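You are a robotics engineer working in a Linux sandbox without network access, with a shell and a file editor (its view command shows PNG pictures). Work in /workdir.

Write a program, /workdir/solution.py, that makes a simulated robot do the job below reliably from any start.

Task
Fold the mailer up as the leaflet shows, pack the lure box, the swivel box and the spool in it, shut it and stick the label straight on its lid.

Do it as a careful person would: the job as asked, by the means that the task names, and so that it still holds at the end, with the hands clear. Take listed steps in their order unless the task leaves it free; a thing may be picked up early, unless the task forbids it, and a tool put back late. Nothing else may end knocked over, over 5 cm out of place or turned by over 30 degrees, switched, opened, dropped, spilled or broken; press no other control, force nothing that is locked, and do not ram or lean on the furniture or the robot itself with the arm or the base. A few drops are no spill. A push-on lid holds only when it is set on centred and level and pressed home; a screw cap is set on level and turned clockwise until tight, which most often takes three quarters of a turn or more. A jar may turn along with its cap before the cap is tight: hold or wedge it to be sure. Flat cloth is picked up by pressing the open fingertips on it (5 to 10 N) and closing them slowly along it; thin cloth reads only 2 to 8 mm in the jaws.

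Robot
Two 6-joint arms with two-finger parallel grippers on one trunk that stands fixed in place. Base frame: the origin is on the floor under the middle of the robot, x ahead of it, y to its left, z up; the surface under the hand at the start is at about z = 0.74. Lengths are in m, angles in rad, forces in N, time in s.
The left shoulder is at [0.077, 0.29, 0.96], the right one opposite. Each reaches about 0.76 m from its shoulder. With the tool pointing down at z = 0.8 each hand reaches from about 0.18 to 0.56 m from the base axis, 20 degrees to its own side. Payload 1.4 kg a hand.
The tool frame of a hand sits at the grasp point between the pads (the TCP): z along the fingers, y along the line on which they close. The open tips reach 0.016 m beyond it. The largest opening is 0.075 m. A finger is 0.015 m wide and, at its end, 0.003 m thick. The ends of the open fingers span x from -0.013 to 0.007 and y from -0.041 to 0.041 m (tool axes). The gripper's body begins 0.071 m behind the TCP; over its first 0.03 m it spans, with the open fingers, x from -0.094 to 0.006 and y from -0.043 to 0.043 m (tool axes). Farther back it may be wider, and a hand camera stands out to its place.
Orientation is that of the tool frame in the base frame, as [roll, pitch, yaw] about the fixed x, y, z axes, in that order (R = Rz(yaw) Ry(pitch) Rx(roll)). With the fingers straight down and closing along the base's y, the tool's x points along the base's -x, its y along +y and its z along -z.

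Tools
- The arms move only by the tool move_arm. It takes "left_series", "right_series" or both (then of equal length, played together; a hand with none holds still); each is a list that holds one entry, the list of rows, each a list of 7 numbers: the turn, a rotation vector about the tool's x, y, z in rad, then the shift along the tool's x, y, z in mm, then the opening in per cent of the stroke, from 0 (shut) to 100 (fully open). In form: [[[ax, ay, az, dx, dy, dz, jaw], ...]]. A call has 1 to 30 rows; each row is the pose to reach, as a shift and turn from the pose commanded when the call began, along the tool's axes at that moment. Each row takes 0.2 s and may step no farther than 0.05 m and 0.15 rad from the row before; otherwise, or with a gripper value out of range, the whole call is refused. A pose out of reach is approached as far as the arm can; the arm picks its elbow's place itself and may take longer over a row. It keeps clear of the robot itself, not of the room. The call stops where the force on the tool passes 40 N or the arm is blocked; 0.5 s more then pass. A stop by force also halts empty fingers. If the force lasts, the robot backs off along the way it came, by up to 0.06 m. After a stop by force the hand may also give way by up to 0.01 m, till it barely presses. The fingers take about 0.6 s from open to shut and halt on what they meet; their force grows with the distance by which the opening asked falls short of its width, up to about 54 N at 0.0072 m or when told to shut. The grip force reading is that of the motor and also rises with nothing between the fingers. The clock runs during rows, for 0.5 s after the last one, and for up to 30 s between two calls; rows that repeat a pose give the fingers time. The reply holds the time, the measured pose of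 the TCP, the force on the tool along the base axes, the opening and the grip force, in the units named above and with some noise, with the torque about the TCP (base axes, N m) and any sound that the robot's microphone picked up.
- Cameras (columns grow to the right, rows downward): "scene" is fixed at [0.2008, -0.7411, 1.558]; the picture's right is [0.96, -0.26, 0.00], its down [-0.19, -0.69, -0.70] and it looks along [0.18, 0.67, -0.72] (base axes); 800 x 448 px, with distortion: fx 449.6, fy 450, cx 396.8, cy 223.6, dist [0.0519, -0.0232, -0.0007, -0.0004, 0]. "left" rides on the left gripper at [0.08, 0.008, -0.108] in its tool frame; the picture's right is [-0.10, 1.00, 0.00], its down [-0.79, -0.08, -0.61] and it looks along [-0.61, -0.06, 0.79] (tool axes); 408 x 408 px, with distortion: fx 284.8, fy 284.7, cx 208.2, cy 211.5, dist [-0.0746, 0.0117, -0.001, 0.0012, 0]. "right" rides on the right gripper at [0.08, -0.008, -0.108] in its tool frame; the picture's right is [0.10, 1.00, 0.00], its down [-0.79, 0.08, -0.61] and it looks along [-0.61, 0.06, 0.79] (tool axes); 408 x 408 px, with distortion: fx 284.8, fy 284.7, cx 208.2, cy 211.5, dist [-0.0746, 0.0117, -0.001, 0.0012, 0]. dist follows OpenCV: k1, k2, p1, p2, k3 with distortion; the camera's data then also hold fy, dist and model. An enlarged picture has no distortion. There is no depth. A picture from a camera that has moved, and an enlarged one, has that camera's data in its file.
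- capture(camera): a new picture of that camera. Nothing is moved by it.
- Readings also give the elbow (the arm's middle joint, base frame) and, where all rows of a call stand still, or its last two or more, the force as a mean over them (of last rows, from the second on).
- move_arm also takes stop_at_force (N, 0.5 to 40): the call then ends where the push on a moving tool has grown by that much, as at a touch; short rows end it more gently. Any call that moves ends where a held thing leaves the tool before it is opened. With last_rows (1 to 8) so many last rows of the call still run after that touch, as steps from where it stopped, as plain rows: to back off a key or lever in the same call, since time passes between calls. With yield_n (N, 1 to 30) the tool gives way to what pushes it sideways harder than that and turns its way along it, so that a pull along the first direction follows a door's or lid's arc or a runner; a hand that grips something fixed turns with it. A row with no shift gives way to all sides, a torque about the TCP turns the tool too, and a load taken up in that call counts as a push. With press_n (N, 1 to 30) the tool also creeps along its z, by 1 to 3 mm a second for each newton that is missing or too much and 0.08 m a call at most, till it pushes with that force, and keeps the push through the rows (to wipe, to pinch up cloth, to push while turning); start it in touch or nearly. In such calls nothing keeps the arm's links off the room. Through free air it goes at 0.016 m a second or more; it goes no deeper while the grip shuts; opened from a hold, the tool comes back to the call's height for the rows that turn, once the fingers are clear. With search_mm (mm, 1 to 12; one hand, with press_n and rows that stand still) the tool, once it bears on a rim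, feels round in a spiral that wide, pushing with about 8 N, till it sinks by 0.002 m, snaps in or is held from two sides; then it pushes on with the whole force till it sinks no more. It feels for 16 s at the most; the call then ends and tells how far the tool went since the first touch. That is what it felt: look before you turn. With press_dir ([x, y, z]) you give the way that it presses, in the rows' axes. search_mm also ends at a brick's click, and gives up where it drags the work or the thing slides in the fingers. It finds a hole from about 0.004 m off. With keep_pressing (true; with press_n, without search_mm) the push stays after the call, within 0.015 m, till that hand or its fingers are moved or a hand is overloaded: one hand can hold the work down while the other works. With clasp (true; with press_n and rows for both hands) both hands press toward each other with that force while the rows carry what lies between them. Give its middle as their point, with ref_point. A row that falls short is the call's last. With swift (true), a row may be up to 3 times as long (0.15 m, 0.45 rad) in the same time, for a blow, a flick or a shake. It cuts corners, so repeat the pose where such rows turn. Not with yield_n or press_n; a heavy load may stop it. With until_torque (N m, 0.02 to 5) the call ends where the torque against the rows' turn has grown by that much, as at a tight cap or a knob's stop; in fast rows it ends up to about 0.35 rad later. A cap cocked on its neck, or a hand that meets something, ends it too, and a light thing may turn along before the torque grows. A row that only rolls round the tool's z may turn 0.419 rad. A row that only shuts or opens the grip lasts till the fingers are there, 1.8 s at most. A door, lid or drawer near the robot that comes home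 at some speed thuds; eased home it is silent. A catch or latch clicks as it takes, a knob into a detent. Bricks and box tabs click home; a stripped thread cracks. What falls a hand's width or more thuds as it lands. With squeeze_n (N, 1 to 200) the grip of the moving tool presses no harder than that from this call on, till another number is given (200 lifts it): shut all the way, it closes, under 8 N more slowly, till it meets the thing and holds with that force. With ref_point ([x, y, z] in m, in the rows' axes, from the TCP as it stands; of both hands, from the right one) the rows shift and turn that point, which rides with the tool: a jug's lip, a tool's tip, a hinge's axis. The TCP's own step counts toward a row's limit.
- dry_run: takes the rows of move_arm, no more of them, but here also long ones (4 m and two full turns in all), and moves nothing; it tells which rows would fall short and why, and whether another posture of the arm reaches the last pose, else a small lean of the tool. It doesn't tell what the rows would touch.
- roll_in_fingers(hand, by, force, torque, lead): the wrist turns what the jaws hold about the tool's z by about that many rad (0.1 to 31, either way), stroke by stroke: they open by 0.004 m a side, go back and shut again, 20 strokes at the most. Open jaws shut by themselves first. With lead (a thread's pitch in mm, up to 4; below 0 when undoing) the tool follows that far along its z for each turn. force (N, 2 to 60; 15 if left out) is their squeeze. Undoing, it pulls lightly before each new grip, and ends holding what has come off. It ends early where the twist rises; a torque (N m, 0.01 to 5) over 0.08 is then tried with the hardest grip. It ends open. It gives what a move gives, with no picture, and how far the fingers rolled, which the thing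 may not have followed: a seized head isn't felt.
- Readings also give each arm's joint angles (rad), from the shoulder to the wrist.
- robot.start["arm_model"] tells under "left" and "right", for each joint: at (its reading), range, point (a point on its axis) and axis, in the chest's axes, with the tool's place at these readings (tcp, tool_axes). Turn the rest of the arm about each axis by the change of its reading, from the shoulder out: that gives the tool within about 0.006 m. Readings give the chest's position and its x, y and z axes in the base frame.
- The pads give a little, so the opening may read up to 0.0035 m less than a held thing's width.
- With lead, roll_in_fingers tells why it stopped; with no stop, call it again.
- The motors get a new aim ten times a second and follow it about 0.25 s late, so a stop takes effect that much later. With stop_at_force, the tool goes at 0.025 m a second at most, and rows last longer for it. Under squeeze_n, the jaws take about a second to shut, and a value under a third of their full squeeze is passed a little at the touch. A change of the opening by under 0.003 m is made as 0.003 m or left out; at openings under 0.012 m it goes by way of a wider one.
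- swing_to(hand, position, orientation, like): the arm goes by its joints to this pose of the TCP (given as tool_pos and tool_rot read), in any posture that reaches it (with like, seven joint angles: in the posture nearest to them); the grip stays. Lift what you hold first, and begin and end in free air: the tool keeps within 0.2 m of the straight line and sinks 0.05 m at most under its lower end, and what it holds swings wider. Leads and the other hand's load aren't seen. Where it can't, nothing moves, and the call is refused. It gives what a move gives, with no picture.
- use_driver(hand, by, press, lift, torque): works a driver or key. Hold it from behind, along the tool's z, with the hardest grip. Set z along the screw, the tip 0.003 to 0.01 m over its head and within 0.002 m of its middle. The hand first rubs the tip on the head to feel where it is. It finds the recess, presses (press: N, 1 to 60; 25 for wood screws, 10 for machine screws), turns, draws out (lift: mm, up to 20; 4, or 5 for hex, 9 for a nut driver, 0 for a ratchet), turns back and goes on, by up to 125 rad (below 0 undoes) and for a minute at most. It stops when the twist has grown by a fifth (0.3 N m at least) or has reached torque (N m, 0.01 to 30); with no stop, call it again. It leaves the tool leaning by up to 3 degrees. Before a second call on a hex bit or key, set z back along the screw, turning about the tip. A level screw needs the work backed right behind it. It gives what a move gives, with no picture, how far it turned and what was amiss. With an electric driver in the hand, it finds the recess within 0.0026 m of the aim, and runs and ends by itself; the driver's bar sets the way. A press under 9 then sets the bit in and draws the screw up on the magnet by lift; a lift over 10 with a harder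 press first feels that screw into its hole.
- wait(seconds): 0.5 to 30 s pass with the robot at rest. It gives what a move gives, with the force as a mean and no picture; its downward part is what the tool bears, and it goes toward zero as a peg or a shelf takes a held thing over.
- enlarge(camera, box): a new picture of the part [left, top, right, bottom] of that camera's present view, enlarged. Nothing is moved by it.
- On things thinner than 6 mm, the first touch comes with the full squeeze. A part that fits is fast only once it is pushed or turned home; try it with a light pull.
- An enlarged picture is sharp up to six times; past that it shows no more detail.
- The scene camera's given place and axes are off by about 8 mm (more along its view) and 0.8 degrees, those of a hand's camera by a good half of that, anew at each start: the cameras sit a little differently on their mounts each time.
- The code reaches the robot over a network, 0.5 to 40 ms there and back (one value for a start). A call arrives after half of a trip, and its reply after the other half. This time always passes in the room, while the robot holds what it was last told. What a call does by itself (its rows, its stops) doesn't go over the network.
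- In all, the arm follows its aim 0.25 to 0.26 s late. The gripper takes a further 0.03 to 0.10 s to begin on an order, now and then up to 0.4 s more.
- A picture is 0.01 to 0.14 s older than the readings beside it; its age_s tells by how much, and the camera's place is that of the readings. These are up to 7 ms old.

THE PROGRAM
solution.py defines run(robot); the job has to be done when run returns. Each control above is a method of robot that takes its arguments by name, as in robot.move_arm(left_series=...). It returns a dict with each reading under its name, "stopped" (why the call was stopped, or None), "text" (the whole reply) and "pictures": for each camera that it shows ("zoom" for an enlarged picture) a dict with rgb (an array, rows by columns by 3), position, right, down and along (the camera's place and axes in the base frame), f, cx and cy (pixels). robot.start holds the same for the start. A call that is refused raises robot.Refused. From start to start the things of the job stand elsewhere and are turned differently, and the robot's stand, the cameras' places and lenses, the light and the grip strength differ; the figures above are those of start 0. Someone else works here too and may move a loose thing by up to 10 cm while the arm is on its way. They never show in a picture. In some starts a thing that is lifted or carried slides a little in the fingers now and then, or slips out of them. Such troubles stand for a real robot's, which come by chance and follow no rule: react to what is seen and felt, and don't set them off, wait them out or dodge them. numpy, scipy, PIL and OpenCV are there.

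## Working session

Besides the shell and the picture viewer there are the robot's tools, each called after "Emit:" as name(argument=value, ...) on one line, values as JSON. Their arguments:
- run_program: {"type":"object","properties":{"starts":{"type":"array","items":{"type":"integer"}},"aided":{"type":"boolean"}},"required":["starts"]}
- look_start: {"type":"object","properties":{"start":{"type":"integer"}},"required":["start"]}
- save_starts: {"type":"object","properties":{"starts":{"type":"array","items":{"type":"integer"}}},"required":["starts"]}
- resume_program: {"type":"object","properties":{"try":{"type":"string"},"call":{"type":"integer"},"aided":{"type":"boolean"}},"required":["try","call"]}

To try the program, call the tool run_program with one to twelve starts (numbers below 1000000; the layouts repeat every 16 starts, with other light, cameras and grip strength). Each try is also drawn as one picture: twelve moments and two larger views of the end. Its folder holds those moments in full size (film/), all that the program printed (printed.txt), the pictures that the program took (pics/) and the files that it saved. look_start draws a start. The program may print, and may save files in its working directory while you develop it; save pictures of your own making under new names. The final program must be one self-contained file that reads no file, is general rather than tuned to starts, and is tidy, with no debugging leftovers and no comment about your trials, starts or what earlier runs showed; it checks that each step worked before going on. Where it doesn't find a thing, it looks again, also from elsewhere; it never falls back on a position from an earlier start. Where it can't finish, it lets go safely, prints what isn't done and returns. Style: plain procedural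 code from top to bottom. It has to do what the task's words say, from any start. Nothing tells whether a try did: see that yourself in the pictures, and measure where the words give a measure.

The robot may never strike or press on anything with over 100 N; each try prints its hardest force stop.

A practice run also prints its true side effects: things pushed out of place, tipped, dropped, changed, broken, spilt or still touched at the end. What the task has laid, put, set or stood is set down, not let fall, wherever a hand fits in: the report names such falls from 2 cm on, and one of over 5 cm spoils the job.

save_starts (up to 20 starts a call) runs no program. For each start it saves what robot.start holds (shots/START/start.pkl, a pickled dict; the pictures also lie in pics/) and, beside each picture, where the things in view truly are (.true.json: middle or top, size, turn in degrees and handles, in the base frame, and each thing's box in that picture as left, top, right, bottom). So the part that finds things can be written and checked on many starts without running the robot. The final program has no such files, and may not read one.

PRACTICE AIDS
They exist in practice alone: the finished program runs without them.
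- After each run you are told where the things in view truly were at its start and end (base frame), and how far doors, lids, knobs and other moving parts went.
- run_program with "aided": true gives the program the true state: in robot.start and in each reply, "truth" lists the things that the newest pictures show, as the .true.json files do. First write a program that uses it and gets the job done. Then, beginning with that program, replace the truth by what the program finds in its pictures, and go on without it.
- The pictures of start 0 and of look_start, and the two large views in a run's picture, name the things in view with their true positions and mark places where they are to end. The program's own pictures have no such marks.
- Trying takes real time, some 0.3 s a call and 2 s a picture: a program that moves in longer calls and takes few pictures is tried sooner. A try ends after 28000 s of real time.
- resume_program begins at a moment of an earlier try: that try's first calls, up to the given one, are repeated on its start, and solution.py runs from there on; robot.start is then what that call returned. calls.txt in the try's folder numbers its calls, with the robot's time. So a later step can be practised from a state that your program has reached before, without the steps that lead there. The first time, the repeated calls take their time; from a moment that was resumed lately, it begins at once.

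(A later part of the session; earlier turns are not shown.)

```bash
cd /workdir && cat src/20_cam.py src/30_blank.py src/35_things.py
```

```text
# ---------------------------------------------------------------- the hands' cameras

def nominal_mount(s):
    along = unit([-0.6086, -0.0602 * s, 0.7912])
    right = unit(np.cross([-0.7875, -0.0775 * s, -0.6114], along))
    return frame([0.08, 0.0078 * s, -0.1238], np.c_[right, np.cross(along, right), along])


def block(xs, ys, zs):
    return np.array([[x, y, z] for x in xs for y in ys for z in zs]) / 1000


MOUNT = {h: nominal_mount(SIDE[h]) for h in HANDS}
TIP_MARKS = np.array([[0.0064, -0.039, -0.0032], [0.0064, 0.039, -0.0032]])     # open fingertips, as pictured
FINGER = np.vstack([block((-6, 7), (0, 3), (0,)), block((-100, 7), (0, 25), (-76, -90))])
GRIPPER = [block((-100, 8), (-48, 48), (-126, -78)), block((-82, -6), (-38, 38), (-260, -126)),
           block((0, 103), (-25, 25), (-150, -112))]
# The table top, seen from above, in cells.
CELL = 0.004
GRID = np.stack(np.meshgrid(np.arange(0.1, 1, CELL), np.arange(-0.8, 0.8, CELL), TABLE, indexing='ij'), -1)[:, :, 0]


def place_camera(pic):
    """Give the picture its camera's calibrated pose."""
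    h = pic['camera']
    pic['hand'] = forward(h, pic['q'] + S['offset'][h])
    pic['T'] = pic['hand'] @ S['mount'][h]
    return pic


def picture(h):
    """A picture from this hand, with its brightness, its tints against the grey table, and what the hands hide."""
    pic = dict(S['robot'].capture(camera=h)['pictures'][h], camera=h)
    axes = Rot.from_matrix(np.c_[pic['right'], pic['down'], pic['along']]).as_matrix()
    pic['q'] = joints_for(h, frame(pic['position'], axes) @ inv(MOUNT[h])) - PLAY * S['way'][h]
    place_camera(pic)
    parts = []
    for k, T in ((h, pic['hand']), (OTHER[h], hand(OTHER[h]))):
        finger = FINGER + [0, S['reply'][k + '_grip_width'] / 2, 0]
        parts += [put(T, X) for X in [finger, finger * [1, -1, 1]] + GRIPPER[:1 if k == h else 3]]
    pic['hidden'] = grown(shade(pic, [X for X in parts if put(inv(pic['T']), X)[:, 2].min() > 0.01]), 6)
    return tint(pic)


def tint(pic):
    rgb = cv2.GaussianBlur(pic['rgb'].astype(np.float32), (0, 0), 0.8) + 1
    if pic['camera'] not in S['grey']:
        plain = rgb[(pic['hidden'] == 0) & (np.abs(np.log(rgb[..., 0] / rgb[..., 2])) < 0.2)]
        S['grey'][pic['camera']] = np.median(plain[plain[:, 1] > np.median(plain[:, 1])], 0)
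    r, g, b = np.log(rgb / S['grey'][pic['camera']]).transpose(2, 0, 1)
    pic.update(light=(r + g + b) / 3, red=r - b, green=g - (r + b) / 2)
    return pic


def project(pic, X, T=None):
    T = pic['T'] if T is None else T
    d = (np.asarray(X) - T[:3, 3]) @ T[:3, :3]
    depth = np.maximum(d[..., 2], 1e-3)
    x, y = d[..., 0] / depth, d[..., 1] / depth
    k1, k2, p1, p2 = pic['dist'][:4]
    r2 = np.minimum(x * x + y * y, 1.5)
    f = 1 + k1 * r2 + k2 * r2 * r2
    x, y = x * f + 2 * p1 * x * y + p2 * (r2 + 2 * x * x), y * f + p1 * (r2 + 2 * y * y) + 2 * p2 * x * y
    return np.stack([pic['cx'] + pic['f'] * x, pic['cy'] + pic['fy'] * y], -1)


def unproject(pic, uv, z):
    """The points at height z that show at these pixels."""
    K = np.array([[pic['f'], 0, pic['cx']], [0, pic['fy'], pic['cy']], [0, 0, 1]])
    rays = cv2.undistortPoints(np.reshape(uv, (-1, 1, 2)).astype(float), K, np.array(pic['dist'], float))[:, 0]
    rays = np.c_[rays, np.ones(len(rays))] @ pic['T'][:3, :3].T
    return pic['T'][:3, 3] + rays * (z - pic['T'][2, 3]) / np.minimum(rays[:, 2:], -0.05)


def sample(image, uv):
    uv = np.clip(uv, -9, 9999).astype(np.float32)
    if uv.ndim == 2:
        return sample(image, uv[None])[0]
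    return cv2.remap(image, uv[..., 0], uv[..., 1], cv2.INTER_LINEAR, borderMode=cv2.BORDER_REPLICATE)


def in_sight(pic, uv, border=3):
    return (uv.min(-1) > border) & (uv.max(-1) < len(pic['rgb']) - 1 - border) & (sample(pic['hidden'], uv) == 0)


def overhead(pic, image):
    """An image laid out on the table's cells; 0 where those are not in sight."""
    uv = project(pic, GRID)
    return sample(image.astype(np.float32), uv) * in_sight(pic, uv)


def cells(X):
    """Where points of the room lie in an overhead image."""
    return ((np.asarray(X) - GRID[0, 0]) / CELL)[..., 1::-1]


def filled(shape, point_sets):
    """A mask of the convex hulls of these sets of pixels."""
    mask = np.zeros(shape[:2], np.uint8)
    for uv in point_sets:
        cv2.fillConvexPoly(mask, cv2.convexHull(np.int32(8 * np.clip(uv, -9999, 9999))), 1, shift=3)
    return mask


def shade(pic, solids):
    return filled(pic['rgb'].shape, [project(pic, X) for X in solids])


def distances(mask):
    """How far (pixels) each pixel is from the mask."""
    return cv2.distanceTransform(np.uint8(mask == 0), cv2.DIST_L2, 5)


def grown(mask, by):
    return np.uint8(distances(mask) <= by)


def find_steps(image, uv, normal, reach):
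    """Along each normal, where the image drops most: the places and the drops."""
    s = np.arange(-reach - 1, reach + 1.1, 0.5)
    profile = sample(image, uv[:, None] + s[None, :, None] * normal[:, None])
    drop = profile[:, :-2] - profile[:, 2:]
    i, k = np.arange(len(uv)), drop[:, 1:-1].argmax(1) + 1
    a, b, c = drop[i, k - 1], drop[i, k], drop[i, k + 1]
    d = s[k + 1] + np.clip(0.25 * (a - c) / np.minimum(a - 2 * b + c, -1e-3), -0.5, 0.5)
    return uv + d[:, None] * normal, np.where((b >= a) & (b >= c), b, 0)


def outline(pic, solids):
    """Points on the outline of convex solids, as weights on their corners, and the outward normals in the picture."""
    uv, first, spots = project(pic, np.vstack(solids)), 0, []
    for solid in solids:
        ring = first + cv2.convexHull(np.float32(uv[first:first + len(solid)]), returnPoints=False).ravel()
        first += len(solid)
        for i, j in zip(ring, np.roll(ring, -1)):
            n = int(min(np.linalg.norm(uv[j] - uv[i]), 400) / 4 + 0.5)
            spots += [(i, j, (k + 0.5) / n) for k in range(n)]
    i, j, t = map(np.array, zip(*spots))
    weights = np.eye(len(uv))[i] * (1 - t[:, None]) + np.eye(len(uv))[j] * t[:, None]
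    normal = (uv[j] - uv[i])[:, ::-1] * [1, -1] / np.linalg.norm(uv[j] - uv[i], axis=1)[:, None]
    outside = sample(shade(pic, solids), weights @ uv + 2.5 * normal) == 0
    return weights[outside], normal[outside]


def fit_shape(pic, image, model, guess, spread, reaches=(9, 5, 3)):
    """Fit the outline of model(figures), a list of convex solids, to where the image drops from 1 to 0.
    Returns the figures and the share of the outline in sight that is matched."""
    guess, figures, share = np.array(guess, float), np.array(guess, float), 0
    for reach in reaches:
        weights, normal = outline(pic, model(figures))
        edge, drop = find_steps(image, project(pic, weights @ np.vstack(model(figures))), normal, reach)
        seen = in_sight(pic, edge) & in_sight(pic, edge + 3 * normal)
        ok = seen & (drop > 0.1)
        if ok.sum() < 12:
            return figures, 0
        weights, normal, edge = weights[ok], normal[ok], edge[ok]
        fit = least_squares(lambda v: np.r_[np.sum((project(pic, weights @ np.vstack(model(v))) - edge) * normal, 1),
                                            (v - guess) / spread],
                            figures, loss='cauchy', f_scale=reach / 3, x_scale=spread, max_nfev=6)
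        figures, share = fit.x, np.sum(np.abs(fit.fun[:ok.sum()]) < 2) / seen.sum()
    return figures, share


def view_pose(h, target, heading, lean, roll, distance, up=0.1):
    """The hand's pose at which the target shows above the fingertips: `up` from the picture's middle, as a slope."""
    T = pointing([0, 0, 0], heading, lean, roll)
    return shifted(T, target - put(T @ MOUNT[h], distance * unit([0, -up, 1])))


# ---------------------------------------------------------------- the flat blank, and calibration on it
# The mailer's frame: origin on the table under the middle of its floor, x to its right, y toward its lid.

CARD = 0.003
HALF_OUTLINE = [
    (0, -109.6), (5.5, -111), (9.6, -115), (11.1, -120.5), (90.3, -120.5), (90.3, -118.7), (108.6, -117.3),
    (133.2, -102.5), (133.2, -55), (129.3, -51), (100, -49), (166.9, -49), (166.9, -44.7), (244.2, -41.7),
    (244.2, -10.5), (247, -8), (247, 8), (244.2, 10.5), (244.2, 41.7), (166.9, 44.7), (166.9, 49), (100, 49),
    (129.3, 51), (133.2, 55), (133.2, 102.5), (108.6, 117.3), (90.3, 118.7), (92.1, 124.6), (102.9, 127.8),
    (113.9, 133.3), (123.4, 139.9), (138.2, 153.7), (146, 163), (146, 183.5), (82.6, 206.3), (82.6, 213.3),
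    (77.4, 213.3), (77.4, 258.5), (76.2, 265.3), (72, 272.7), (64, 278.4), (55.7, 280)]
OUTLINE = np.array([(x, y, 0) for x, y in HALF_OUTLINE] + [(-x, y, 0) for x, y in HALF_OUTLINE[:0:-1]]) / 1000


def blank_edges():
    """Points along the top of the blank's edge, its slits left out, and the edge's direction at each."""
    P, D = [], []
    for a, b in zip(OUTLINE, np.roll(OUTLINE, -1, 0)):
        length = np.linalg.norm(b - a) - 0.004
        n = max(1, int(length / 0.006)) if length > 0.001 else 0
        P += [a + unit(b - a) * (0.002 + (k + 0.5) / n * length) + CARD * UP for k in range(n)]
        D += [unit(b - a)] * n
    x, y = np.abs(P)[:, 0], np.array(P)[:, 1]
    slit = (x < 0.137) & (np.abs(np.abs(y) - 0.05) < 0.004) | (x < 0.1) & (np.abs(y - 0.122) < 0.006)
    return np.array(P)[~slit], np.array(D)[~slit]


EDGE, EDGE_WAY = blank_edges()


def card_in(pic):
    """An image that is 1 on card and 0 on grey things."""
    return np.clip(pic['red'] / 0.3 - 0.1, 0, 1) * np.clip(3 - pic['green'] / 0.1, 0, 1)


def find_blank(pics, yaws):
    """The blank's rough place, or None."""
    evidence = np.clip(sum(overhead(pic, 2 * card_in(pic) - 1) for pic in pics), -1, 1)
    found = []
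    for yaw in yaws:
        shape = np.zeros((151, 151), np.float32)
        cv2.fillPoly(shape, [np.int32((OUTLINE @ turn(2, yaw).T)[:, 1::-1] / CELL + 75.5)], 1)
        match = cv2.filter2D(evidence, -1, shape / shape.sum(), borderType=cv2.BORDER_CONSTANT)
        found.append((match.max(), *GRID.reshape(-1, 3)[match.argmax(), :2], yaw))
    return flat(*max(found)[1:]) if max(found)[0] > 0.2 else None


def fit_blank(pic, M):
    """Match the outline of the blank, which lies roughly at M, in one picture whose camera's pose is in doubt."""
    M = find_blank([pic], yaw_of(M) + np.radians(np.arange(-12, 13, 4)))
    if M is None:
        return None
    tan = cv2.GaussianBlur(pic['rgb'][..., 0].astype(np.float32) - pic['rgb'][..., 2], (0, 0), 0.7)
    C = inv(M) @ pic['T']
    for reach in (16, 10, 5, 3):
        uv = project(pic, EDGE, C)
        n = (project(pic, EDGE + 0.001 * EDGE_WAY, C) - uv)[:, ::-1] * [-1, 1]
        n /= np.linalg.norm(n, axis=1)[:, None] + 1e-9
        e, drop = find_steps(tan, uv, n, reach)
        ok = in_sight(pic, e) & (drop > 5)
        if ok.sum() < 50:
            return None
        fit = least_squares(lambda v: np.r_[np.sum((project(pic, EDGE[ok], C @ small(v)) - e[ok]) * n[ok], 1), 20 * v],
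                            np.zeros(6), loss='cauchy', f_scale=max(0.4, reach / 8), x_scale=[0.01] * 3 + [0.003] * 3,
                            max_nfev=12)
        C = C @ small(fit.x)
    good = np.flatnonzero(ok)[np.abs(fit.fun[:-6]) < 0.8]
    if len(good) < max(60, 0.7 * ok.sum()):
        return None
    return dict(pic=pic, P=EDGE[good[::3]], e=e[good[::3]], n=n[good[::3]])


def clear_way(h, path, floor):
    hull = np.vstack([put(T, HULL) for T in path])
    return hull[:, 2].min() > floor and hull[:, 0].max() < 0.62 and min(room(h, T) for T in path) > 0.1


def calibration_views(h, M, count):
    """Views of the blank in arm postures that differ as much as they can."""
    target = put(M, [0, 0.04, 0])
    views = [view_pose(h, target, -SIDE[h] * heading, lean, roll, distance)
             for heading in (-20, 20, 60, 100, 140) for lean in (0, 20, 40) for roll in (-120, -80, -40, 0, 40, 80, 120)
             for distance in (0.29, 0.36)]
    views = [T for T in views if clear_way(h, [T], 0.835) and (T @ MOUNT[h])[2, 2] < -0.6
             and put(T, HULL)[:, 0].min() > 0.2 and (SIDE[h] * put(T, HULL)[:, 1]).min() > -0.17
             and put(T, HULL)[:, 1].max() < 0.42]
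    Q = np.array([joints_for(h, T) for T in views]) * [2, 1.5, 1.5, 1.5, 1.5, 0.6]
    chosen = [int(np.argmin(np.linalg.norm(Q - Q.mean(0), axis=1)))]
    while len(chosen) < min(count, len(views)):
        chosen.append(int(np.argmax(np.linalg.norm(Q[:, None] - Q[chosen], axis=2).min(1))))
    return [views[i] for i in chosen[:1] + sorted(chosen[1:], key=lambda i: Q[i, 5])]


def find_fingertips(pics):
    """The two open fingertips: what stays dark in all of a hand camera's pictures."""
    still = np.percentile([p['rgb'][..., 0] for p in pics], 80, axis=0).astype(np.float32)
    tips = []
    for left in (90, 248):
        patch = cv2.resize(still[140:220, left:left + 80], None, fx=5, fy=5, interpolation=cv2.INTER_CUBIC)
        dark = (patch < np.percentile(patch, [3, 60]).mean()).astype(np.uint8)
        _, labels, stats, _ = cv2.connectedComponentsWithStats(dark)
        v, u = np.nonzero(labels == 1 + stats[1:, 4].argmax())
        end = v < v.min() + 20
        tips.append([(u[end].mean() - 2) / 5 + left, (v[end].mean() - 2) / 5 + 140])
    return np.array(tips)


def solve_calibration(pics, M):
    """Set the joint offsets, camera mounts and blank's place that best explain the pictures. False if they don't."""
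    fits = [fit for fit in (fit_blank(pic, M) for pic in pics) if fit]
    own = {h: [pic for pic in pics if pic['camera'] == h] for h in HANDS}
    tips = {h: find_fingertips(own[h]) for h in HANDS}
    aims = {h: joints_for(h, S['aim'][h]) - S['offset'][h] for h in HANDS}
    spread = np.tile([0.04] * 6 + [0.008] * 3 + [0.005] * 3, 2)

    def errors(v):
        for k, h in enumerate(HANDS):
            S['offset'][h], S['mount'][h] = v[12 * k:12 * k + 6], MOUNT[h] @ small(v[12 * k + 6:12 * k + 12])
        S['box'] = flat(*v[24:])
        seen = [project(f['pic'], f['P'], inv(S['box']) @ place_camera(f['pic'])['T']) - f['e'] for f in fits]
        return [0.35 * np.sum(d * f['n'], 1) for d, f in zip(seen, fits)] + [v[:24] / spread] + [
            2 * (project(own[h][0], TIP_MARKS, S['mount'][h]) - tips[h]).ravel() for h in HANDS]

    start = np.r_[np.zeros(24), M[:2, 3], yaw_of(M)]
    solved = least_squares(lambda v: np.concatenate(errors(v)), start, loss='soft_l1', x_scale=0.01, max_nfev=20).x
    misfit = np.array([np.median(np.abs(e)) / 0.35 for e in errors(solved)[:len(fits)]])
    print('cal', misfit, solved[24:] * [1000, 1000, 57.3])
    good = min(sum(f['pic']['camera'] == h for f in fits) for h in HANDS) >= 4 and np.percentile(misfit, 85) < 2
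    errors(solved if good else start)
    for h in HANDS:
        S['aim'][h] = forward(h, aims[h] + S['offset'][h])
    for pic in pics:
        place_camera(pic)
    return good


def survey(h):
    """Pictures of this hand's half of the table, from high up."""
    pics = []
    for x, y, z, heading, lean in ((0.26, 0.09, 0.97, -20, 0), (0.42, 0.1, 1.05, -15, 26), (0.42, 0.31, 1.06, 22, 26),
                                   (0.31, 0.32, 1.02, 32, 14), (0.25, 0.33, 0.97, 9, 0)):
        T = pointing([x, y * SIDE[h], z], heading * SIDE[h], lean)
        play({h: arc(h, S['aim'][h], T) + [T]}, {h: 100})
        pics.append(picture(h))
    return pics


def calibrate():
    """Find the blank and calibrate both arms on it. Returns the pictures of the table."""
    play({h: arc(h, S['aim'][h], parked(h)) for h in HANDS})
    for attempt in range(3):
        overview = survey('left') + survey('right')
        M, pics = find_blank(overview, np.radians(np.arange(0, 360, 5))), []
        for h in HANDS if M is not None else ():
            for T in calibration_views(h, M, 7):
                path = arc(h, S['aim'][h], T)
                if clear_way(h, path, 0.825) and play({h: path + [T]}):
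                    pics.append(picture(h))
            play({h: arc(h, S['aim'][h], parked(h))})
        if pics and solve_calibration(overview + pics, M):
            return overview
    raise Failed('the flat mailer was not found')


# ---------------------------------------------------------------- finding the things on the table

SIZES = {'swivel box': (60, 42, 16), 'spool': (54, 54, 17), 'lure box': (95, 36, 17), 'label': (76, 66, 0.1)}
ITEMS = ('swivel box', 'spool', 'lure box')
FEEDER_TOP = TABLE + 0.075


def solid(name):
    """The corners of a thing; those of the feeder are given from the middle of its label."""
    if name == 'feeder':
        return block((-62, 62), (-34, 111), (-75, 1))
    if name == 'open mailer':
        return block((-148, 148), (-50, 55), (0, 235))
    length, width, height = SIZES[name]
    if name == 'spool':
        return np.array([[np.cos(a) * width / 2, np.sin(a) * width / 2, z] for a in np.arange(16) * np.pi / 8
                         for z in (0, height)]) / 1000
    return block((-length / 2, length / 2), (-width / 2, width / 2), (0, height))


def colour_of(pic, name):
    """An image that is 1 on this thing's colour and 0 on the other colours."""
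    light, red, green = pic['light'], pic['red'], pic['green']
    if name == 'label':
        return np.clip(np.minimum((light + 0.1) / 0.6, 3 - np.abs(red) / 0.08), 0, 1)
    return np.clip({'swivel box': (-red - 0.12) / 0.5, 'lure box': np.minimum((red - 0.4) / 0.5, (green - 0.08) / 0.2),
                    'spool': np.minimum((green - 0.03) / 0.16, (0.5 - red) / 0.2)}[name], 0, 1)


def find_in(pic, name, z):
    """Where the thing, resting at height z, is in this picture: how well it matches, and its pose. Or None."""
    image = colour_of(pic, name)
    mask = np.uint8((image > 0.5) & (pic['hidden'] == 0))
    if name == 'spool':
        for ring in cv2.findContours(np.uint8(colour_of(pic, 'lure box') > 0.5), cv2.RETR_EXTERNAL, 1)[0]:
            mask[filled(mask.shape, [ring[:, 0]]) > 0] = 0
    mask = cv2.morphologyEx(mask, cv2.MORPH_CLOSE, np.ones((5, 5)))
    if name == 'label':
        for ring in cv2.findContours(mask, cv2.RETR_EXTERNAL, 1)[0]:
            cv2.fillPoly(mask, [ring], 1)
        mask = cv2.morphologyEx(mask, cv2.MORPH_OPEN, cv2.getStructuringElement(cv2.MORPH_ELLIPSE, (9, 9)))
    found = []
    for ring in cv2.findContours(mask, cv2.RETR_EXTERNAL, cv2.CHAIN_APPROX_NONE)[0]:
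        if len(ring) < 50 or ring.min() < 2 or ring.max() > len(mask) - 3:
            continue
        uv = cv2.convexHull(ring)[:, 0]
        corners = cv2.boxPoints(cv2.minAreaRect(np.float32(unproject(pic, uv, z + SIZES[name][2] / 2000)[:, :2])))
        long = max(corners[1] - corners[0], corners[2] - corners[1], key=np.linalg.norm)
        patch = filled(mask.shape, [uv])
        for yaw in np.arctan2(long[1], long[0]) + np.array([0, np.pi / 2]):
            guess = [*corners.mean(0), yaw]
            shape = shade(pic, [put(flat(*guess, z), solid(name))])
            if np.sum(patch & shape) > 0.55 * np.sum(patch | shape):
                clean = cv2.GaussianBlur(np.maximum(image, cv2.erode(patch, np.ones((3, 3)))), (0, 0), 0.7)
                place, _ = fit_shape(pic, clean, lambda v: [put(flat(*v, z), solid(name))], guess, [0.01, 0.01, 0.3], (4, 3))
                shape = shade(pic, [put(flat(*place, z), solid(name))])
                found.append((np.sum(patch & shape) / np.sum(patch | shape), flat(*place, z)))
    return max((f for f in found if f[0] > 0.62), key=lambda f: f[0], default=None)


def find_best(pics, name, z=TABLE):
    """The thing's pose from the picture that shows it best, or None. Its y points away from the robot."""
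    found = [(f[0] - 0.5 * np.linalg.norm(f[1][:3, 3] - pic['T'][:3, 3]), f[1]) for pic in pics
             for f in [find_in(pic, name, z)] if f and f[1][0, 3] < S['front edge'] + 0.5]
    T = max(found, key=lambda f: f[0], default=(0, None))[1]
    return T if T is None or T[0, 1] > 0 else T @ frame(R=turn(2, np.pi))


def map_table(pics):
    """Find the table's front and left edges, the items, and what stands at the table's back."""
    blank = distances(filled(GRID.shape, [cells(put(S['box'], OUTLINE))]))
    bare = GRID[(blank > 2) & (blank < 12) & (GRID[..., 0] > S['box'][0, 3])]
    for h in HANDS:
        S['grey'][h] = 1 + np.median(np.vstack([sample(pic['rgb'], uv)[in_sight(pic, uv)] for pic in pics
                                                for uv in [project(pic, bare)] if pic['camera'] == h]), 0)
    seen = np.array([(overhead(pic, np.ones_like(pic['red'])) > 0) & (blank > 2) for pic in pics])
    red, light = [np.ma.median(np.ma.array([overhead(tint(pic), pic[key]) for pic in pics], mask=~seen), 0)
                  for key in ('red', 'light')]
    beyond = np.clip(red, 0, 0.1) * 6 - np.clip(light, -0.9, 0)
    x, y = GRID[:, 0, 0], GRID[0, :, 1]
    step = (beyond[:-6] - beyond[6:])[:, np.abs(y) < 0.4].mean(1).filled(0) * (x[3:-3] > 0.17) * (x[3:-3] < S['box'][0, 3])
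    S['front edge'] = np.average(x[3:-3], weights=np.maximum(step - 0.7 * step.max(), 0))
    step = (beyond[:, 6:] - beyond[:, :-6])[(x > S['front edge'] + 0.04) & (x < S['front edge'] + 0.4)].mean(0).filled(0)
    S['left edge'] = y[3:-3][np.argmax(step * (y[3:-3] > 0.4))]
    found = {name: find_best(pics, name) for name in ITEMS}
    found['feeder'] = find_best([pic for pic in pics if pic['camera'] == 'right'], 'label', FEEDER_TOP)
    S['place'] = {name: T for name, T in found.items() if T is not None}
    things = grown(filled(GRID.shape, [cells(put(T, solid(name))) for name, T in S['place'].items()]), 7)
    tall = (cv2.blur(red.filled(0), (5, 5)) > 0.05) & (things == 0)
    tall &= (GRID[..., 0] > S['front edge'] + 0.3) & (GRID[..., 1] < S['left edge'])
    S['open'] = CELL * distances(tall & grown(distances(~tall) > 14, 22) | (GRID[..., 1] > S['left edge'] + 0.012))
```

```bash
cd /workdir && cat src/52_look.py src/54_items.py; cat runs/071_start0/out.txt
```

```text
# ---------------------------------------------------------------- looking

def view(h, target, headings, leans, distance, up=0.3):
    """A picture of the target, from the first of these directions (degrees) that the arm reaches with ease."""
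    poses = [view_pose(h, target, heading, lean, 0, distance, up) for heading in headings for lean in leans]
    T = max(poses, key=lambda T: min(reach(h, T), clearance(hand_points(T)).min(), 0.025))
    play({h: arc(h, S['aim'][h], T) + [T]}, {h: 100}, {h: np.zeros(3)})
    S['picture'] = picture(h)
    return S['picture']


def bearing(h, p):
    """The direction (degrees) and the distance in which a point lies from the arm's foot."""
    away = np.asarray(p)[:2] - [0.06, 0.3 * SIDE[h]]
    return np.degrees(np.arctan2(away[1], away[0])), np.linalg.norm(away)


def seek(h, name, z=TABLE, near=None):
    """Find a thing: first near a pose, then all over this hand's half of the table."""
    if near is not None:
        heading, distance = bearing(h, near[:3, 3])
        for swing_by, away in ((0, 0.27), (-25, 0.36)):
            pic = view(h, near[:3, 3], heading + SIDE[h] * (swing_by + np.array([0, -25, -50])),
                       ramp(distance, (0.45, 0), (0.65, 25)) + np.array([0, 12, -12, 24]), away)
            T = find_best([pic], name, z)
            if T is not None:
                return T
    T = find_best(survey(h), name, z)
    for x, y in product((0.16, 0.32), (0.5, 0.32, 0.14)):
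        if T is None:
            p = [S['front edge'] + x, y * SIDE[h], z]
            T = find_best([view(h, p, bearing(h, p)[0] + np.array([0, 20, -20]), (5, 18, 30), 0.36)], name, z)
    need(T is not None, f'the {name} was not found')
    return T


def mailer_solids(M, angles):
    """The panels in the room. While the mailer is tipped up, it lies on its back wall."""
    base = M @ inv(panel('back', angles)) if S['tipped'] else M
    return [put(base @ panel(name, angles), corners) for name, corners in SLABS.items()]


def fit_mailer(pic, free, doubt):
    """Set the mailer's place and the free crease angles from a picture. False if the picture doesn't match."""
    card = card_in(pic)
    evidence = (2 * card - 1) * (pic['hidden'] == 0)
    guess = np.r_[0, 0, 0, [S['angles'].get(name, 0) for name in free]]
    spread = np.r_[0.01 * doubt, 0.01 * doubt, 0.05 * doubt, [20] * len(free)]

    def state(v):
        return S['box'] @ flat(*v[:3], 0), {**S['angles'], **dict(zip(free, v[3:]))}

    def overlap(v):
        return evidence[shade(pic, mailer_solids(*state(v))) > 0].sum() - 15 * np.sum(((v - guess) / spread) ** 2)

    v, best = guess, overlap(guess)
    for scale in (2, 1, 1, 1, 0.5, 0.5, 0.5, 0.25, 0.25, 0.12, 0.12):
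        for step in np.vstack([np.diag(spread), -np.diag(spread)]) * scale:
            score = overlap(v + step)
            if score > best:
                v, best = v + step, score
    v, share = fit_shape(pic, card, lambda v: mailer_solids(*state(v)), v, spread, (7, 4, 3))
    report_fit(pic, free, state(v), share)
    if share > 0.6:
        S['box'], S['angles'] = state(v)
    return share > 0.6


def look(h, *free, doubt=1):
    """Look at the mailer from this hand's side, and measure its place and these crease angles."""
    corners = np.vstack(mailer_solids(S['box'], S['angles']))
    target = (corners.min(0) + corners.max(0)) / 2
    lean = ramp(target[2] - TABLE, (0.05, 15), (0.11, 35))
    for turned in ((160, 145, 130), (125, 110, 140), (185, 170, 155)):
        headings = (np.degrees(yaw_of(S['box'])) + 90 if S['angles'] else 0) - SIDE[h] * (np.array(turned) - 90)
        pic = view(h, target, headings, (lean, lean + 10, lean - 12), 0.42)
        if fit_mailer(pic, free, doubt):
            return [S['angles'][name] for name in free]
        moved = None if S['angles'] else find_blank([pic], np.radians(np.arange(0, 360, 5)))
        if moved is not None:
            S['box'], target = moved, put(moved, [0, 0.08, 0])
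        doubt += 1.5
    raise Failed('the mailer does not look as it should')


# ---------------------------------------------------------------- picking up and setting down

PACK_LEAN = {'swivel box': 34, 'spool': 34, 'lure box': 22}


def opening_for(name):
    return min(SIZES[name][1] + 28, 75) / 0.75


def item_grasp(P, lean, tilt=0, skew=0):
    """The left hand's pose across an item that lies at P, leaning along the item's x."""
    return P @ pointing([0, 0, 0.007], skew, lean) @ frame(R=turn(0, np.radians(tilt)))


def grasp_margin(name, T):
    """How much room the left hand has to look at an item and to take it at this pose."""
    gap = clearance(hand_points(T, opening_for(name)), (name,)).min()
    return min(gap + 0.01, *(reach('left', X) for X in (T, raised(T, 45), backed(T, 70))))


def choose_grasp(name):
    """The easiest way to take an item: its margin, the item's turn about its middle, and item_grasp's figures."""
    turns = np.radians(np.arange(0, 360, 20) if name == 'spool' else [0, 180])
    slants = [(0, 0)] if name == 'spool' else product((0, -10, 10, -18, 18), (0, -12, 12, -24, 24))
    return max((min(grasp_margin(name, item_grasp(S['place'][name] @ flat(0, 0, yaw, 0), lean, tilt, skew)), 0.03)
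                - 0.0006 * (abs(tilt) + abs(skew)) - 0.0004 * abs(lean - PACK_LEAN[name]), yaw, (lean, tilt, skew))
               for tilt, skew in slants for yaw in turns for lean in (0, 11, 22, 34, 42))


def pick(name, figures):
    """Take an item that lies at its noted place. Returns the hand's pose in the item's frame, or None if it was missed."""
    h, P = 'left', S['place'][name]
    travel(h, raised(backed(item_grasp(P, *figures), 70), 20), jaw=100)
    go(h, S['aim'][h], rest=1)
    seen = find_best([picture(h)], name)
    if seen is None:
        return None
    turned = 0 if name == 'spool' else wrap(yaw_of(seen) - yaw_of(P), np.pi)
    S['place'][name] = flat(*seen[:2, 3], yaw_of(P) + turned)
    if np.linalg.norm(seen[:2, 3] - P[:2, 3]) > 0.025 or abs(turned) > 0.2:
        return None
    T = item_grasp(S['place'][name], *figures)
    go(h, raised(T, 32), jaw=opening_for(name), rest=1)
    go(h, raised(T, -9), step=0.008, rest=1)
    felt = miss(h)[2] - 5
    if felt < 6:
        T = raised(T, felt)
        go(h, T, rest=1)
        width = grip(h, 0, squeeze_n=20)
        print('  pick', name, figures, 'felt', felt, 'width', width)
        if abs(1000 * width - SIZES[name][1]) < 5:
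            return inv(S['place'][name]) @ T
    grip(h, opening_for(name), squeeze_n=200)
    go(h, raised(T, 50))
    return None


def set_aside(name, busy):
    """Move an item to where it is out of the way and easy to take for packing."""
    h = 'left'
    _, yaw, figures = choose_grasp(name)
    P = S['place'][name] = S['place'][name] @ flat(0, 0, yaw, 0)
    points, held = studded(solid(name)), inv(P) @ item_grasp(P, *figures[:2])
    spots = []
    for x, y in product(np.arange(S['front edge'] + 0.04, 0.72, 0.02), np.arange(0.06, S['left edge'] - 0.03, 0.02)):
        for turned in (0, -25, 25, -50, 50) if sample(busy, cells([[x, y, 0]]))[0] > 0.025 else ():
            Q = flat(x, y, np.radians(bearing(h, [x, y])[0] + turned))
            X = put(Q, points)
            margins = [sample(busy, cells(X)).min() - 0.012, clearance(X, (name,)).min() - 0.015, X[:, 0].min() - S['front edge']]
            if min(margins) > -0.01:
                margins += [grasp_margin(name, Q @ held), grasp_margin(name, item_grasp(Q, PACK_LEAN[name]))]
                spots.append((tightness(margins) + np.linalg.norm(Q[:2, 3] - P[:2, 3]) + 0.001 * abs(turned), Q))
    need(spots, f'there is no room for the {name}')
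    Q = min(spots, key=lambda spot: spot[0])[1]
    if pick(name, figures) is None:
        return
    go(h, raised(S['aim'][h], 45))
    if play({h: arc(h, S['aim'][h], raised(Q @ held, 45))}):
        move(h, raised(Q @ held, -3), step=0.008, rest=1)
        S['place'][name] = Q
    grip(h, opening_for(name), squeeze_n=200)
    go(h, raised(S['aim'][h], 50))


def distances_from(point_sets):
    return CELL * distances(filled(GRID.shape, [cells(X) for X in point_sets if len(X)]))


def clear_table(busy):
    """Set aside the items that lie in the way; busy holds the distances from the space that must stay free."""
    for _ in range(8):
        in_way = [name for name in ITEMS if sample(busy, cells(put(S['place'][name], studded(solid(name))))).min() < 0.014]
        if not in_way:
            break
        name = max(in_way, key=lambda name: choose_grasp(name)[0])
        set_aside(name, busy)
        S['place'][name] = seek('left', name, near=S['place'][name])
cal [0.7 0.4 1.8 0.4 2.  0.2 0.8 0.4 0.7 0.5 0.6 0.3 0.7 1.6 0.9 0.7 0.8] [ 396.9  -23.8 -100.3]
== cal 49 88
goal [426.  52.] -100.0 0.26548496561794543 0.5160000000000011
  pick spool (34, 0, 0) felt -0.4151907917629938 width 0.0526
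  pick lure box (34, 0, 0) felt 0.05855947759792368 width 0.035
  [80] look r 0.97 M(398,-23,-100) err(1,-1,0.1) 
== cleared 80 149
  touch [0.8 0.7] [array([-1.7, -5.2,  1. ]), array([4.1, 3.1, 2.3])]
  [89] look r 0.98 M(416,25,-101) err(-0,-2,0.3) 
  touch [0.6 0.9] [array([ -9.9, -21.9,  -0.7]), array([3.2, 3. , 2.3])]
  [98] look r 0.98 M(418,41,-99) err(-0,-2,0.6) 
  touch [0.6 1.2] [array([  3.8, -26.1,  -1.1]), array([0.4, 3.1, 0.9])]
  [107] look r 0.98 M(420,48,-99) err(-1,-2,0.6) 
== ready 107 195
  bears [0.8 2.3 0.8] [ 2.2 -0.4 -0.2]
  top [ -0.3   0.  -12. ]
  [119] look l 0.97 M(419,48,-99) err(-3,-0,0.3) B=2/2
  bears [-0.1  5.4  2.2] [ 5.3 -0.8 -0.4]
  top [ -1.1  -3.4 -11.1]
  [128] look l 0.97 M(420,50,-99) err(-1,1,-0.0) B=33/31
== V 128 238
== P 137 258
  [139] look r 0.99 M(422,52,-98) err(1,-2,0.2) B=29/29
[144] back ear top: M(425,54,741,y-98,t0) F=81 B=24 rbe=124
[150] front ear top: M(426,55,741,y-98,t0) F=81 B=24 rfe=168 rbe=63
  [154] look r 0.99 M(423,51,-98) err(-0,-3,0.1) B=24/24 rbe=64/63 rfe=77/90
== H1 162 311
  [164] look l 0.99 M(421,50,-98) err(-2,-1,0.0) B=24/24
[169] back ear top: M(426,55,741,y-98,t0) F=81 B=26 lbe=131 rfe=90 rbe=63
[175] front ear top: M(429,53,741,y-100,t0) F=81 B=26 lfe=166 lbe=66 rfe=90 rbe=63
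  [179] look l 0.99 M(423,47,-100) err(-3,0,-0.3) B=26/26 lbe=66/66 lfe=83/91
== E2 180 348
[186] scooped: M(429,49,741,y-98,t0) F=89 B=26 lfe=91 lbe=66 lO=9 lT=6 lI=6 rfe=90 rbe=63
  ! 191 None ['heard: click']
[192] dragged: M(430,49,741,y-98,t0) F=89 B=26 lfe=89 lbe=89 lO=90 lT=86 lI=94 rfe=90 rbe=63
True [ -2.5 -10.2 -13.1]
  [197] look l 0.93 M(424,43,-98) err(-3,0,-0.0) B=26/26
  [207] look r 0.94 M(426,46,-99) err(-0,-3,0.3) B=26/26
== H2 207 400
[213] scooped: M(434,58,741,y-97,t0) F=89 B=26 lfe=89 lbe=89 lO=90 lT=85 lI=94 rfe=90 rbe~=63 rO=9 rT=5 rI=5
  ! 218 None ['heard: click']
[219] dragged: M(434,54,741,y-97,t0) F=89 B=27 lfe~=89 lbe=89 lO=90 lT=85 lI=94 rfe=89 rbe=89 rO=90 rT=84 rI=96
True [ -4.3  -6.7 -10.1]
  [224] look r 0.96 M(431,50,-98) err(-0,-3,0.7) B=26/27
[227] under: M(437,55,742,y-95,t0) F=89 B=26 lfe~=89 lbe=89 lO=90 lT=85 lI=94 rfe=89 rbe=89 rO~=90 rT~=83 rI~=96 rW=43
[ 5.   1.4 -3.9]
[229] back top: M(428,52,743,y-100,t1) F=91 B=91 lfe~=89 lbe=89 lO=90 lT=83 lI=96 rfe~=89 rbe=89 rO=90 rT=82 rI=97 rW=19
[-2.   2.4  1.4]
  [233] look r 0.94 M(425,48,-101) err(-1,-3,0.5) B=92/90 rW=19/19
== fold 237 468
  pick swivel box (34, 0, 0) felt -0.5262223015969303 width 0.0413
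  packed swivel box 821
  pick spool (34, 0, 0) felt -0.09241801697578822 width 0.0
  pick spool (34, 0, 0) felt -0.24716498262877362 width 0.0525
  packed spool 587
  pick lure box (22, 0, 0) felt -2.490071205103135 width 0.0349
  packed lure box 1444
== pack 299 605
  [301] look l 0.93 M(428,44,-100) err(-3,-1,-1.5) 
shift [426.  44.] -104.0
  [311] look r 0.94 M(432,50,-104) err(4,-5,0.1) B=92/90
[316] wing: M(433,50,741,y-103,t0) F=89 B~=90 Lid=2 Tuck=-2 lfe=89 lbe=89 lO=90 lT=83 lI=96 rfe~=89 rbe~=89 rO~=90 rT=82 rI~=98 rW=164
[ 2.9 -1.9 -1.6] 0.0163
  [319] look r 0.90 M(431,47,-105) err(1,-4,1.4) B=92/90 rW=59/86
[324] wing: M(433,50,741,y-103,t0) F=89 B~=90 Lid=3 Tuck=-1 lfe=89 lbe=89 lO=90 lT=83 lI=97 rfe~=89 rbe~=89 rO~=90 rT=82 rI~=98 rW=165
[ 2.  -2.7 -1.5] 0.0157
  [327] look r 0.90 M(431,47,-105) err(1,-4,1.6) B=92/90 rW=58/94
[332] wing: M(433,51,741,y-103,t0) F=90 B~=90 Lid=3 Tuck=-2 lfe=89 lbe=89 lO=90 lT=82 lI=97 rfe~=89 rbe~=89 rO~=90 rT=81 rI~=98 rW=164
[ 1.4 -2.9 -1.9] 0.0176
  [335] look r 0.89 M(431,47,-105) err(-0,-4,1.5) B=92/90 rW=57/96
  [341] look r 0.96 M(434,49,-105) err(2,-5,1.0) 
shift [433.  52.] -76.0
  [351] look l 0.89 M(433,48,-76) err(-3,-0,-0.7) B=91/90
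[356] wing: M(438,53,741,y-76,t0) F=90 B~=90 Lid=2 Tuck=-2 lfe~=89 lbe~=89 lO~=90 lT=82 lI~=97 lW=165 rfe=89 rbe~=89 rO=90 rT=80 rI=99 rW=96
[ 1.9 -0.8 -4.1] 0.0162
  [359] look l 0.86 M(432,47,-76) err(-3,1,-0.7) B=91/90 lW=64/86
[364] wing: M(438,53,741,y-76,t0) F=90 B~=90 Lid=2 Tuck=-2 lfe~=89 lbe~=89 lO~=90 lT=82 lI~=97 lW=165 rfe=89 rbe~=89 rO=90 rT=80 rI=99 rW=96
[ 2.5  0.2 -2.9] 0.0157
  [367] look l 0.86 M(432,47,-76) err(-3,1,-0.7) B=91/90 lW=71/87
[372] wing: M(438,53,741,y-76,t0) F=90 B~=90 Lid=2 Tuck=-2 lfe~=89 lbe~=89 lO~=90 lT=82 lI~=98 lW=166 rfe=89 rbe~=89 rO=90 rT=80 rI=100 rW=96
[ 1.8  0.6 -2.9] 0.0154
  [375] look l 0.86 M(432,46,-76) err(-3,1,-0.8) B=91/90 lW=75/96
== W 376 761
shift [451.  41.] -48.00000000000001
== wings 382 775
  [384] look l 0.88 M(449,45,-48) err(-3,-0,0.0) Lid=2/3
[388] pinched: M(454,51,742,y-48,t1) F=90 B=90 Lid=2 Tuck=-1 lfe~=89 lbe=89 lO=90 lT=82 lI=98 lW=96 rfe~=89 rbe~=89 rO~=90 rT~=80 rI~=100 rW=96
[-0.6  0.7 -0.9] 0.0021
[390] tuck: M(533,126,768,y-49,t26) F=90 B=91 Lid=49 Tuck=8 lfe=89 lbe=89 lO=90 lT=82 lI=98 lW=96 rfe~=89 rbe~=89 rO~=90 rT~=79 rI~=100 rW=96
78 [  0.2  -4.2 -26. ]
  [395] look l 0.12 M(506,88,-30) err(13,74,-17.1) Lid=-40/24 Tuck=61/-0
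  [397] look l 0.85 M(559,144,-47) err(-4,-2,-0.4) Lid=24/24 Tuck=2/-0
== T 397 799
[401] in: M(571,159,746,y-51,t5) F=90 B=91 Lid=88 lfe=89 lbe=89 lO=90 lT=81 lI=98 lW=96 rfe~=89 rbe~=89 rO~=90 rT~=79 rI~=100 rW~=95
[ 12.1  -2.  -10.7] 0.0406
[403] hooked: M(570,156,758,y-51,t21) F=90 B=91 Lid=76 lfe=89 lbe=89 lO=90 lT=81 lI=98 lW=96 rfe~=89 rbe~=89 rO~=90 rT~=79 rI~=100 rW~=95
[-0.5  2.9  2.1] 0.0704
[405] down: M(568,155,764,y-51,t28) F=90 B=91 Lid=88 Tuck=4 lfe=89 lbe=89 lO=90 lT=81 lI=98 lW=96 rfe~=89 rbe~=89 rO~=90 rT~=79 rI~=100 rW~=95
[ 1.7  5.2 20. ]
  [409] look l 0.89 M(571,150,-51) err(-2,2,0.2) Lid=54/52
FAILED shut the lid is not shut ['shut_lid:1675', 'need:863']
[411] fail: M(577,157,741,y-51,t0) F=90 B=91 Lid=52 Tuck=2 lfe~=89 lbe~=89 lO=90 lT=81 lI~=98 lW=96 rfe=89 rbe~=89 rO~=90 rT=79 rI~=100 rW=95
```

```bash
cd /workdir && for k in 1 13 6; do echo "#### $k"; cut -c1-220 runs/071_start$k/out.txt; done
```

```text
#### 1
cal [0.8 1.7 0.4 0.7 1.  0.2 0.9 0.8 0.8 0.4 0.3 0.4 0.6 0.7 0.6 0.9 0.8 0.3 0.4] [ 480.6 -116.3 -173.8]
== cal 47 78
goal [407. -45.] -106.0 0.22646948792661456 0.4640000000000011
  pick swivel box (34, 0, 0) felt -2.4464873534403253 width 0.0411
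  pick spool (34, 0, 0) felt -3.290793635770224 width 0.0516
  pick lure box (34, 0, 0) felt -3.1147199072221143 width 0.0348
  [92] look r 0.98 M(481,-116,-174) err(0,0,0.2) 
== cleared 92 161
  touch [0.7 1.9] [array([-2.8,  1.7, -2.1]), array([ 8.6, 10.7,  2.2])]
  [102] look r 0.97 M(452,-79,-134) err(-1,1,-0.0) 
  touch [-1.7  2.1] [array([ 7.2,  3. , -0.1]), array([9.7, 7.9, 2.1])]
  [111] look r 0.98 M(427,-65,-118) err(-1,0,-0.2) 
  touch [-1.2  2.3] [array([ 5.3, -3.7, -0.2]), array([8.4, 1.1, 0.4])]
  [120] look r 0.97 M(415,-53,-113) err(-1,1,-0.8) 
  touch [-1.2  2.5] [array([ 3.6, -2.9, -0.3]), array([12.8, -2.9, -0.5])]
  [129] look r 0.98 M(411,-52,-113) err(-1,0,0.0) 
  touch [-1.2  2.4] [array([ 8. ,  0.1, -0.3]), array([0.8, 3.6, 1.2])]
  [138] look r 0.98 M(409,-44,-111) err(-1,1,0.0) 
  touch [-1.4  2.6] [array([ 9.7, -1.8,  0.7]), array([ 6.9, -6.9, -0.7])]
  [147] look r 0.98 M(406,-42,-111) err(-1,1,-0.3) 
  touch [-1.5  2.4] [array([ 9.4, -0.6,  1.1]), array([  8.2, -11.2,  -0.8])]
  [156] look r 0.98 M(403,-42,-112) err(-1,0,-0.7) 
== ready 156 280
  bears [0.4 3.5 1.7] [ 3.3 -1.3 -0.8]
  top [ -1.1  -0.2 -13.2]
  [168] look l 0.97 M(407,-37,-112) err(0,2,-0.7) B=0/0
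  bears [-0.7  3.7  0.4] [ 3.4 -1.4 -0.8]
  top [ -2.5   0.9 -13.1]
  [177] look l 0.96 M(408,-37,-113) err(0,3,-0.2) B=2/2
  bears [-0.4  4.8  1.2] [ 4.4 -1.8 -0.9]
  top [  0.1  -4.2 -12.3]
  [186] look l 0.97 M(411,-34,-114) err(2,3,-0.1) B=33/31
== V 186 342
== P 195 362
  [197] look r 1.00 M(412,-37,-113) err(-0,0,0.1) B=29/29
[202] back ear top: M(408,-33,741,y-113,t0) F=81 B=24 rbe=126
[208] front ear top: M(410,-33,741,y-112,t0) F=81 B=24 rfe=168 rbe=64
  [212] look r 1.00 M(412,-37,-113) err(-0,1,0.1) B=24/24 rbe=63/64 rfe=84/90
== H1 220 417
  [222] look l 0.92 M(413,-38,-113) err(-1,1,-0.4) B=23/24
[227] back ear top: M(411,-35,741,y-114,t0) F=80 B=22 lbe=-2 rfe=90 rbe~=64
[233] front ear top: M(412,-37,741,y-115,t0) F=80 B~=22 lfe=168 lbe=-2 rfe=90 rbe=64
  [237] look l 0.91 M(415,-42,-115) err(-1,0,-1.1) B=20/22 lbe=-7/-2 lfe=90/90
[242] back ear top: M(413,-37,741,y-115,t0) F=80 B=21 lfe=90 lbe=-2 rfe=90 rbe~=64
  [246] look l 0.90 M(415,-43,-115) err(-2,1,-0.6) B=20/22 lbe=-7/-2 lfe=90/90
[251] back ear top: M(414,-40,741,y-116,t0) F=80 B=22 lfe=90 lbe=-2 rfe=90 rbe~=64
  [255] look l 0.88 M(417,-45,-116) err(-1,0,-0.8) B=20/22 lbe=-6/-2 lfe=90/90
FAILED fold an ear does not stay folded ['fold_up:1467', 'fold_ears:1445']
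[257] fail: M(414,-40,741,y-116,t0) F=80 B=22 lfe=90 lbe~=-2 rfe=90 rbe=64
#### 13
cal [0.6 0.2 0.6 1.2 0.6 0.2 0.4 0.6 0.4 0.7 0.4 0.4 1.  0.5 0.6 0.5 0.5 0.4 0.5] [ 454.7   41.4 -155.7]
== cal 51 84
goal [438.   9.] -100.0 0.2181656986260457 0.5560000000000012
  pick spool (34, 0, 0) felt 0.6620997495662184 width 0.0522
  [68] look r 0.99 M(454,42,-156) err(-1,1,-0.2) 
== cleared 68 118
  touch [2.3 2. ] [array([ 1.8, -6.3, -1.2]), array([ 1.5, -6. ,  1.2])]
  [77] look r 0.95 M(428,4,-107) err(-2,-0,0.1) 
  touch [1.3 1.2] [array([11.4, -8.1, -0.1]), array([ 20.7, -11.5,  -1.4])]
  [86] look r 0.97 M(428,4,-107) err(-2,0,0.1) 
  touch [1.1 1.3] [array([10.2, -4.7,  1.1]), array([-1.2,  2.1,  2.2])]
  [95] look r 0.90 M(432,11,-105) err(-2,0,-0.2) 
  touch [1.1 1.2] [array([ 16.7, -12.9,  -0.3]), array([  7.8, -13.2,  -0.7])]
  [104] look r 0.91 M(431,14,-106) err(-2,0,-0.2) 
  touch [0.9 1.2] [array([ 9.8, -3.5,  1.9]), array([  6.6, -15.8,  -1. ])]
  [113] look r 0.96 M(425,14,-105) err(-1,-0,-0.1) 
  touch [0.9 1.4] [array([ 17.9, -19.4,  -0.8]), array([-3. ,  3.6, -0.6])]
  [122] look r 0.93 M(429,19,-104) err(-1,-0,0.0) 
  touch [1.  1.2] [array([ 22.9, -20.3,  -1. ]), array([  4.6, -12.6,  -1.1])]
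  [131] look r 0.96 M(428,20,-104) err(-1,0,0.4) 
== ready 131 228
  bears [-1.2  2.3  1.2] [ 2.3 -0.6 -0.4]
  top [  1.    1.3 -10.7]
  [143] look l 0.98 M(432,22,-105) err(-2,-1,0.1) B=3/1
  bears [0.3 2.7 1.2] [ 2.6 -0.7 -0.4]
  top [  0.2  -2.4 -12.1]
  [152] look l 0.98 M(433,24,-106) err(-2,1,0.1) B=33/32
== V 152 272
== P 161 292
  [163] look r 0.91 M(433,26,-105) err(1,0,-0.1) B=28/30
[168] back ear top: M(440,40,741,y-103,t0) F=81 B=26 rbe=129
[174] front ear top: M(443,41,741,y-102,t0) F=81 B=26 rfe=167 rbe=66
  [178] look r 0.97 M(436,25,-104) err(-1,-1,-0.6) B=25/26 rbe=65/66 rfe=90/91
== H1 186 346
  [188] look l 0.98 M(434,26,-105) err(-1,1,0.1) B=26/26
[193] back ear top: M(443,41,741,y-103,t0) F=81 B=27 lbe=134 rfe=91 rbe~=66
[199] front ear top: M(445,38,741,y-105,t0) F=80 B~=26 lfe=166 lbe=68 rfe=90 rbe=66
  [203] look l 0.92 M(437,23,-107) err(-0,1,-0.1) B=26/26 lbe=64/68 lfe=140/91
== E2 204 383
[210] scooped: M(443,32,741,y-102,t0) F=89 B=26 lfe=91 lbe~=68 lO=9 lT=6 lI=6 rfe=90 rbe=66
  ! 215 None ['heard: click']
[216] dragged: M(443,33,741,y-103,t0) F=89 B=26 lfe=89 lbe=89 lO=90 lT=88 lI=93 rfe=90 rbe=66
True [ -4.5 -11.4 -15.5]
  [221] look l 0.91 M(436,18,-104) err(-0,0,-0.5) B=26/26
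  [231] look r 0.93 M(436,17,-104) err(-1,-1,-0.9) B=25/26
== H2 231 435
[237] scooped: M(449,40,742,y-102,t0) F=89 B=26 lfe~=89 lbe=89 lO=90 lT=87 lI=92 rfe=90 rbe~=66 rO=9 rT=6 rI=5
  ! 239 stopped in row 15 (right hand): the held thing left the tool; the commanded pose is now the measured one []
FAILED fold a move was cut short ['fold_up:1475', 'fold_side:1450', 'roll_side:1398', 'follow:871', 'need:863']
[242] fail: M(448,39,741,y-102,t0) F=89 B=26 lfe=89 lbe=89 lO=90 lT=87 lI~=92 rfe=89 rbe=89 rO=89 rT=86 rI=81
#### 6
cal [0.9 0.9 0.4 0.5 0.7 0.5 1.2 0.7 0.2 0.4 0.6 0.4 0.6 0.4 1.4 1.5 1.4 0.6 0.8] [ 444.2  -39.1 -127.6]
== cal 51 82
goal [457.  68.] -94.0 0.2741448199867497 0.6080000000000012
  pick spool (34, 0, 0) felt 0.18675118300437887 width 0.0524
  pick lure box (22, 0, 0) felt -1.909193542994232 width 0.035
  [82] look r 0.98 M(445,-38,-127) err(1,-0,-0.6) 
== cleared 82 141
  touch [1.2 0.6] [array([-0.9,  4.8, -1.1]), array([1.1, 4.8, 2.2])]
  [91] look r 0.96 M(479,26,-116) err(1,1,-0.8) 
  touch [1.2 1. ] [array([ 3.1,  6.4, -1. ]), array([4.8, 5.2, 2. ])]
  [100] look r 0.96 M(476,46,-105) err(1,-0,-0.1) 
  touch [0.7 1.1] [array([ 6.9,  3.1, -0.7]), array([5.1, 4.5, 1. ])]
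  [109] look r 0.98 M(473,59,-102) err(1,-0,0.1) 
  touch [0.6 1.1] [array([ 5.1,  2.1, -0.5]), array([ 8.9,  4.2, -0.5])]
  [118] look r 0.99 M(469,62,-100) err(1,-0,-0.6) 
  touch [0.4 1.1] [array([ 8.4,  2.6, -0.3]), array([ 7.1,  2.3, -0.8])]
  [127] look r 0.99 M(470,65,-100) err(1,-1,-0.2) 
  touch [0.6 1.2] [array([ 7.2, -3. , -0.5]), array([2. , 3. , 0.8])]
  [136] look r 0.99 M(463,66,-98) err(1,-0,-0.6) 
  touch [0.7 1.2] [array([ 7.8, -3.5, -0.3]), array([11. ,  4.2, -1.3])]
  [145] look r 0.99 M(463,66,-98) err(1,-0,-0.7) 
== ready 145 249
  ! 148 stopped in row 6 (right hand): the arm was blocked (hand on something outside); the commanded pose is now the measured one []
FAILED fold a move was cut short ['fold_up:1456', 'tip_up_front:1310', 'hold:889', 'go:867', 'need:863']
[151] fail: M(464,77,742,y-97,t0) 
```

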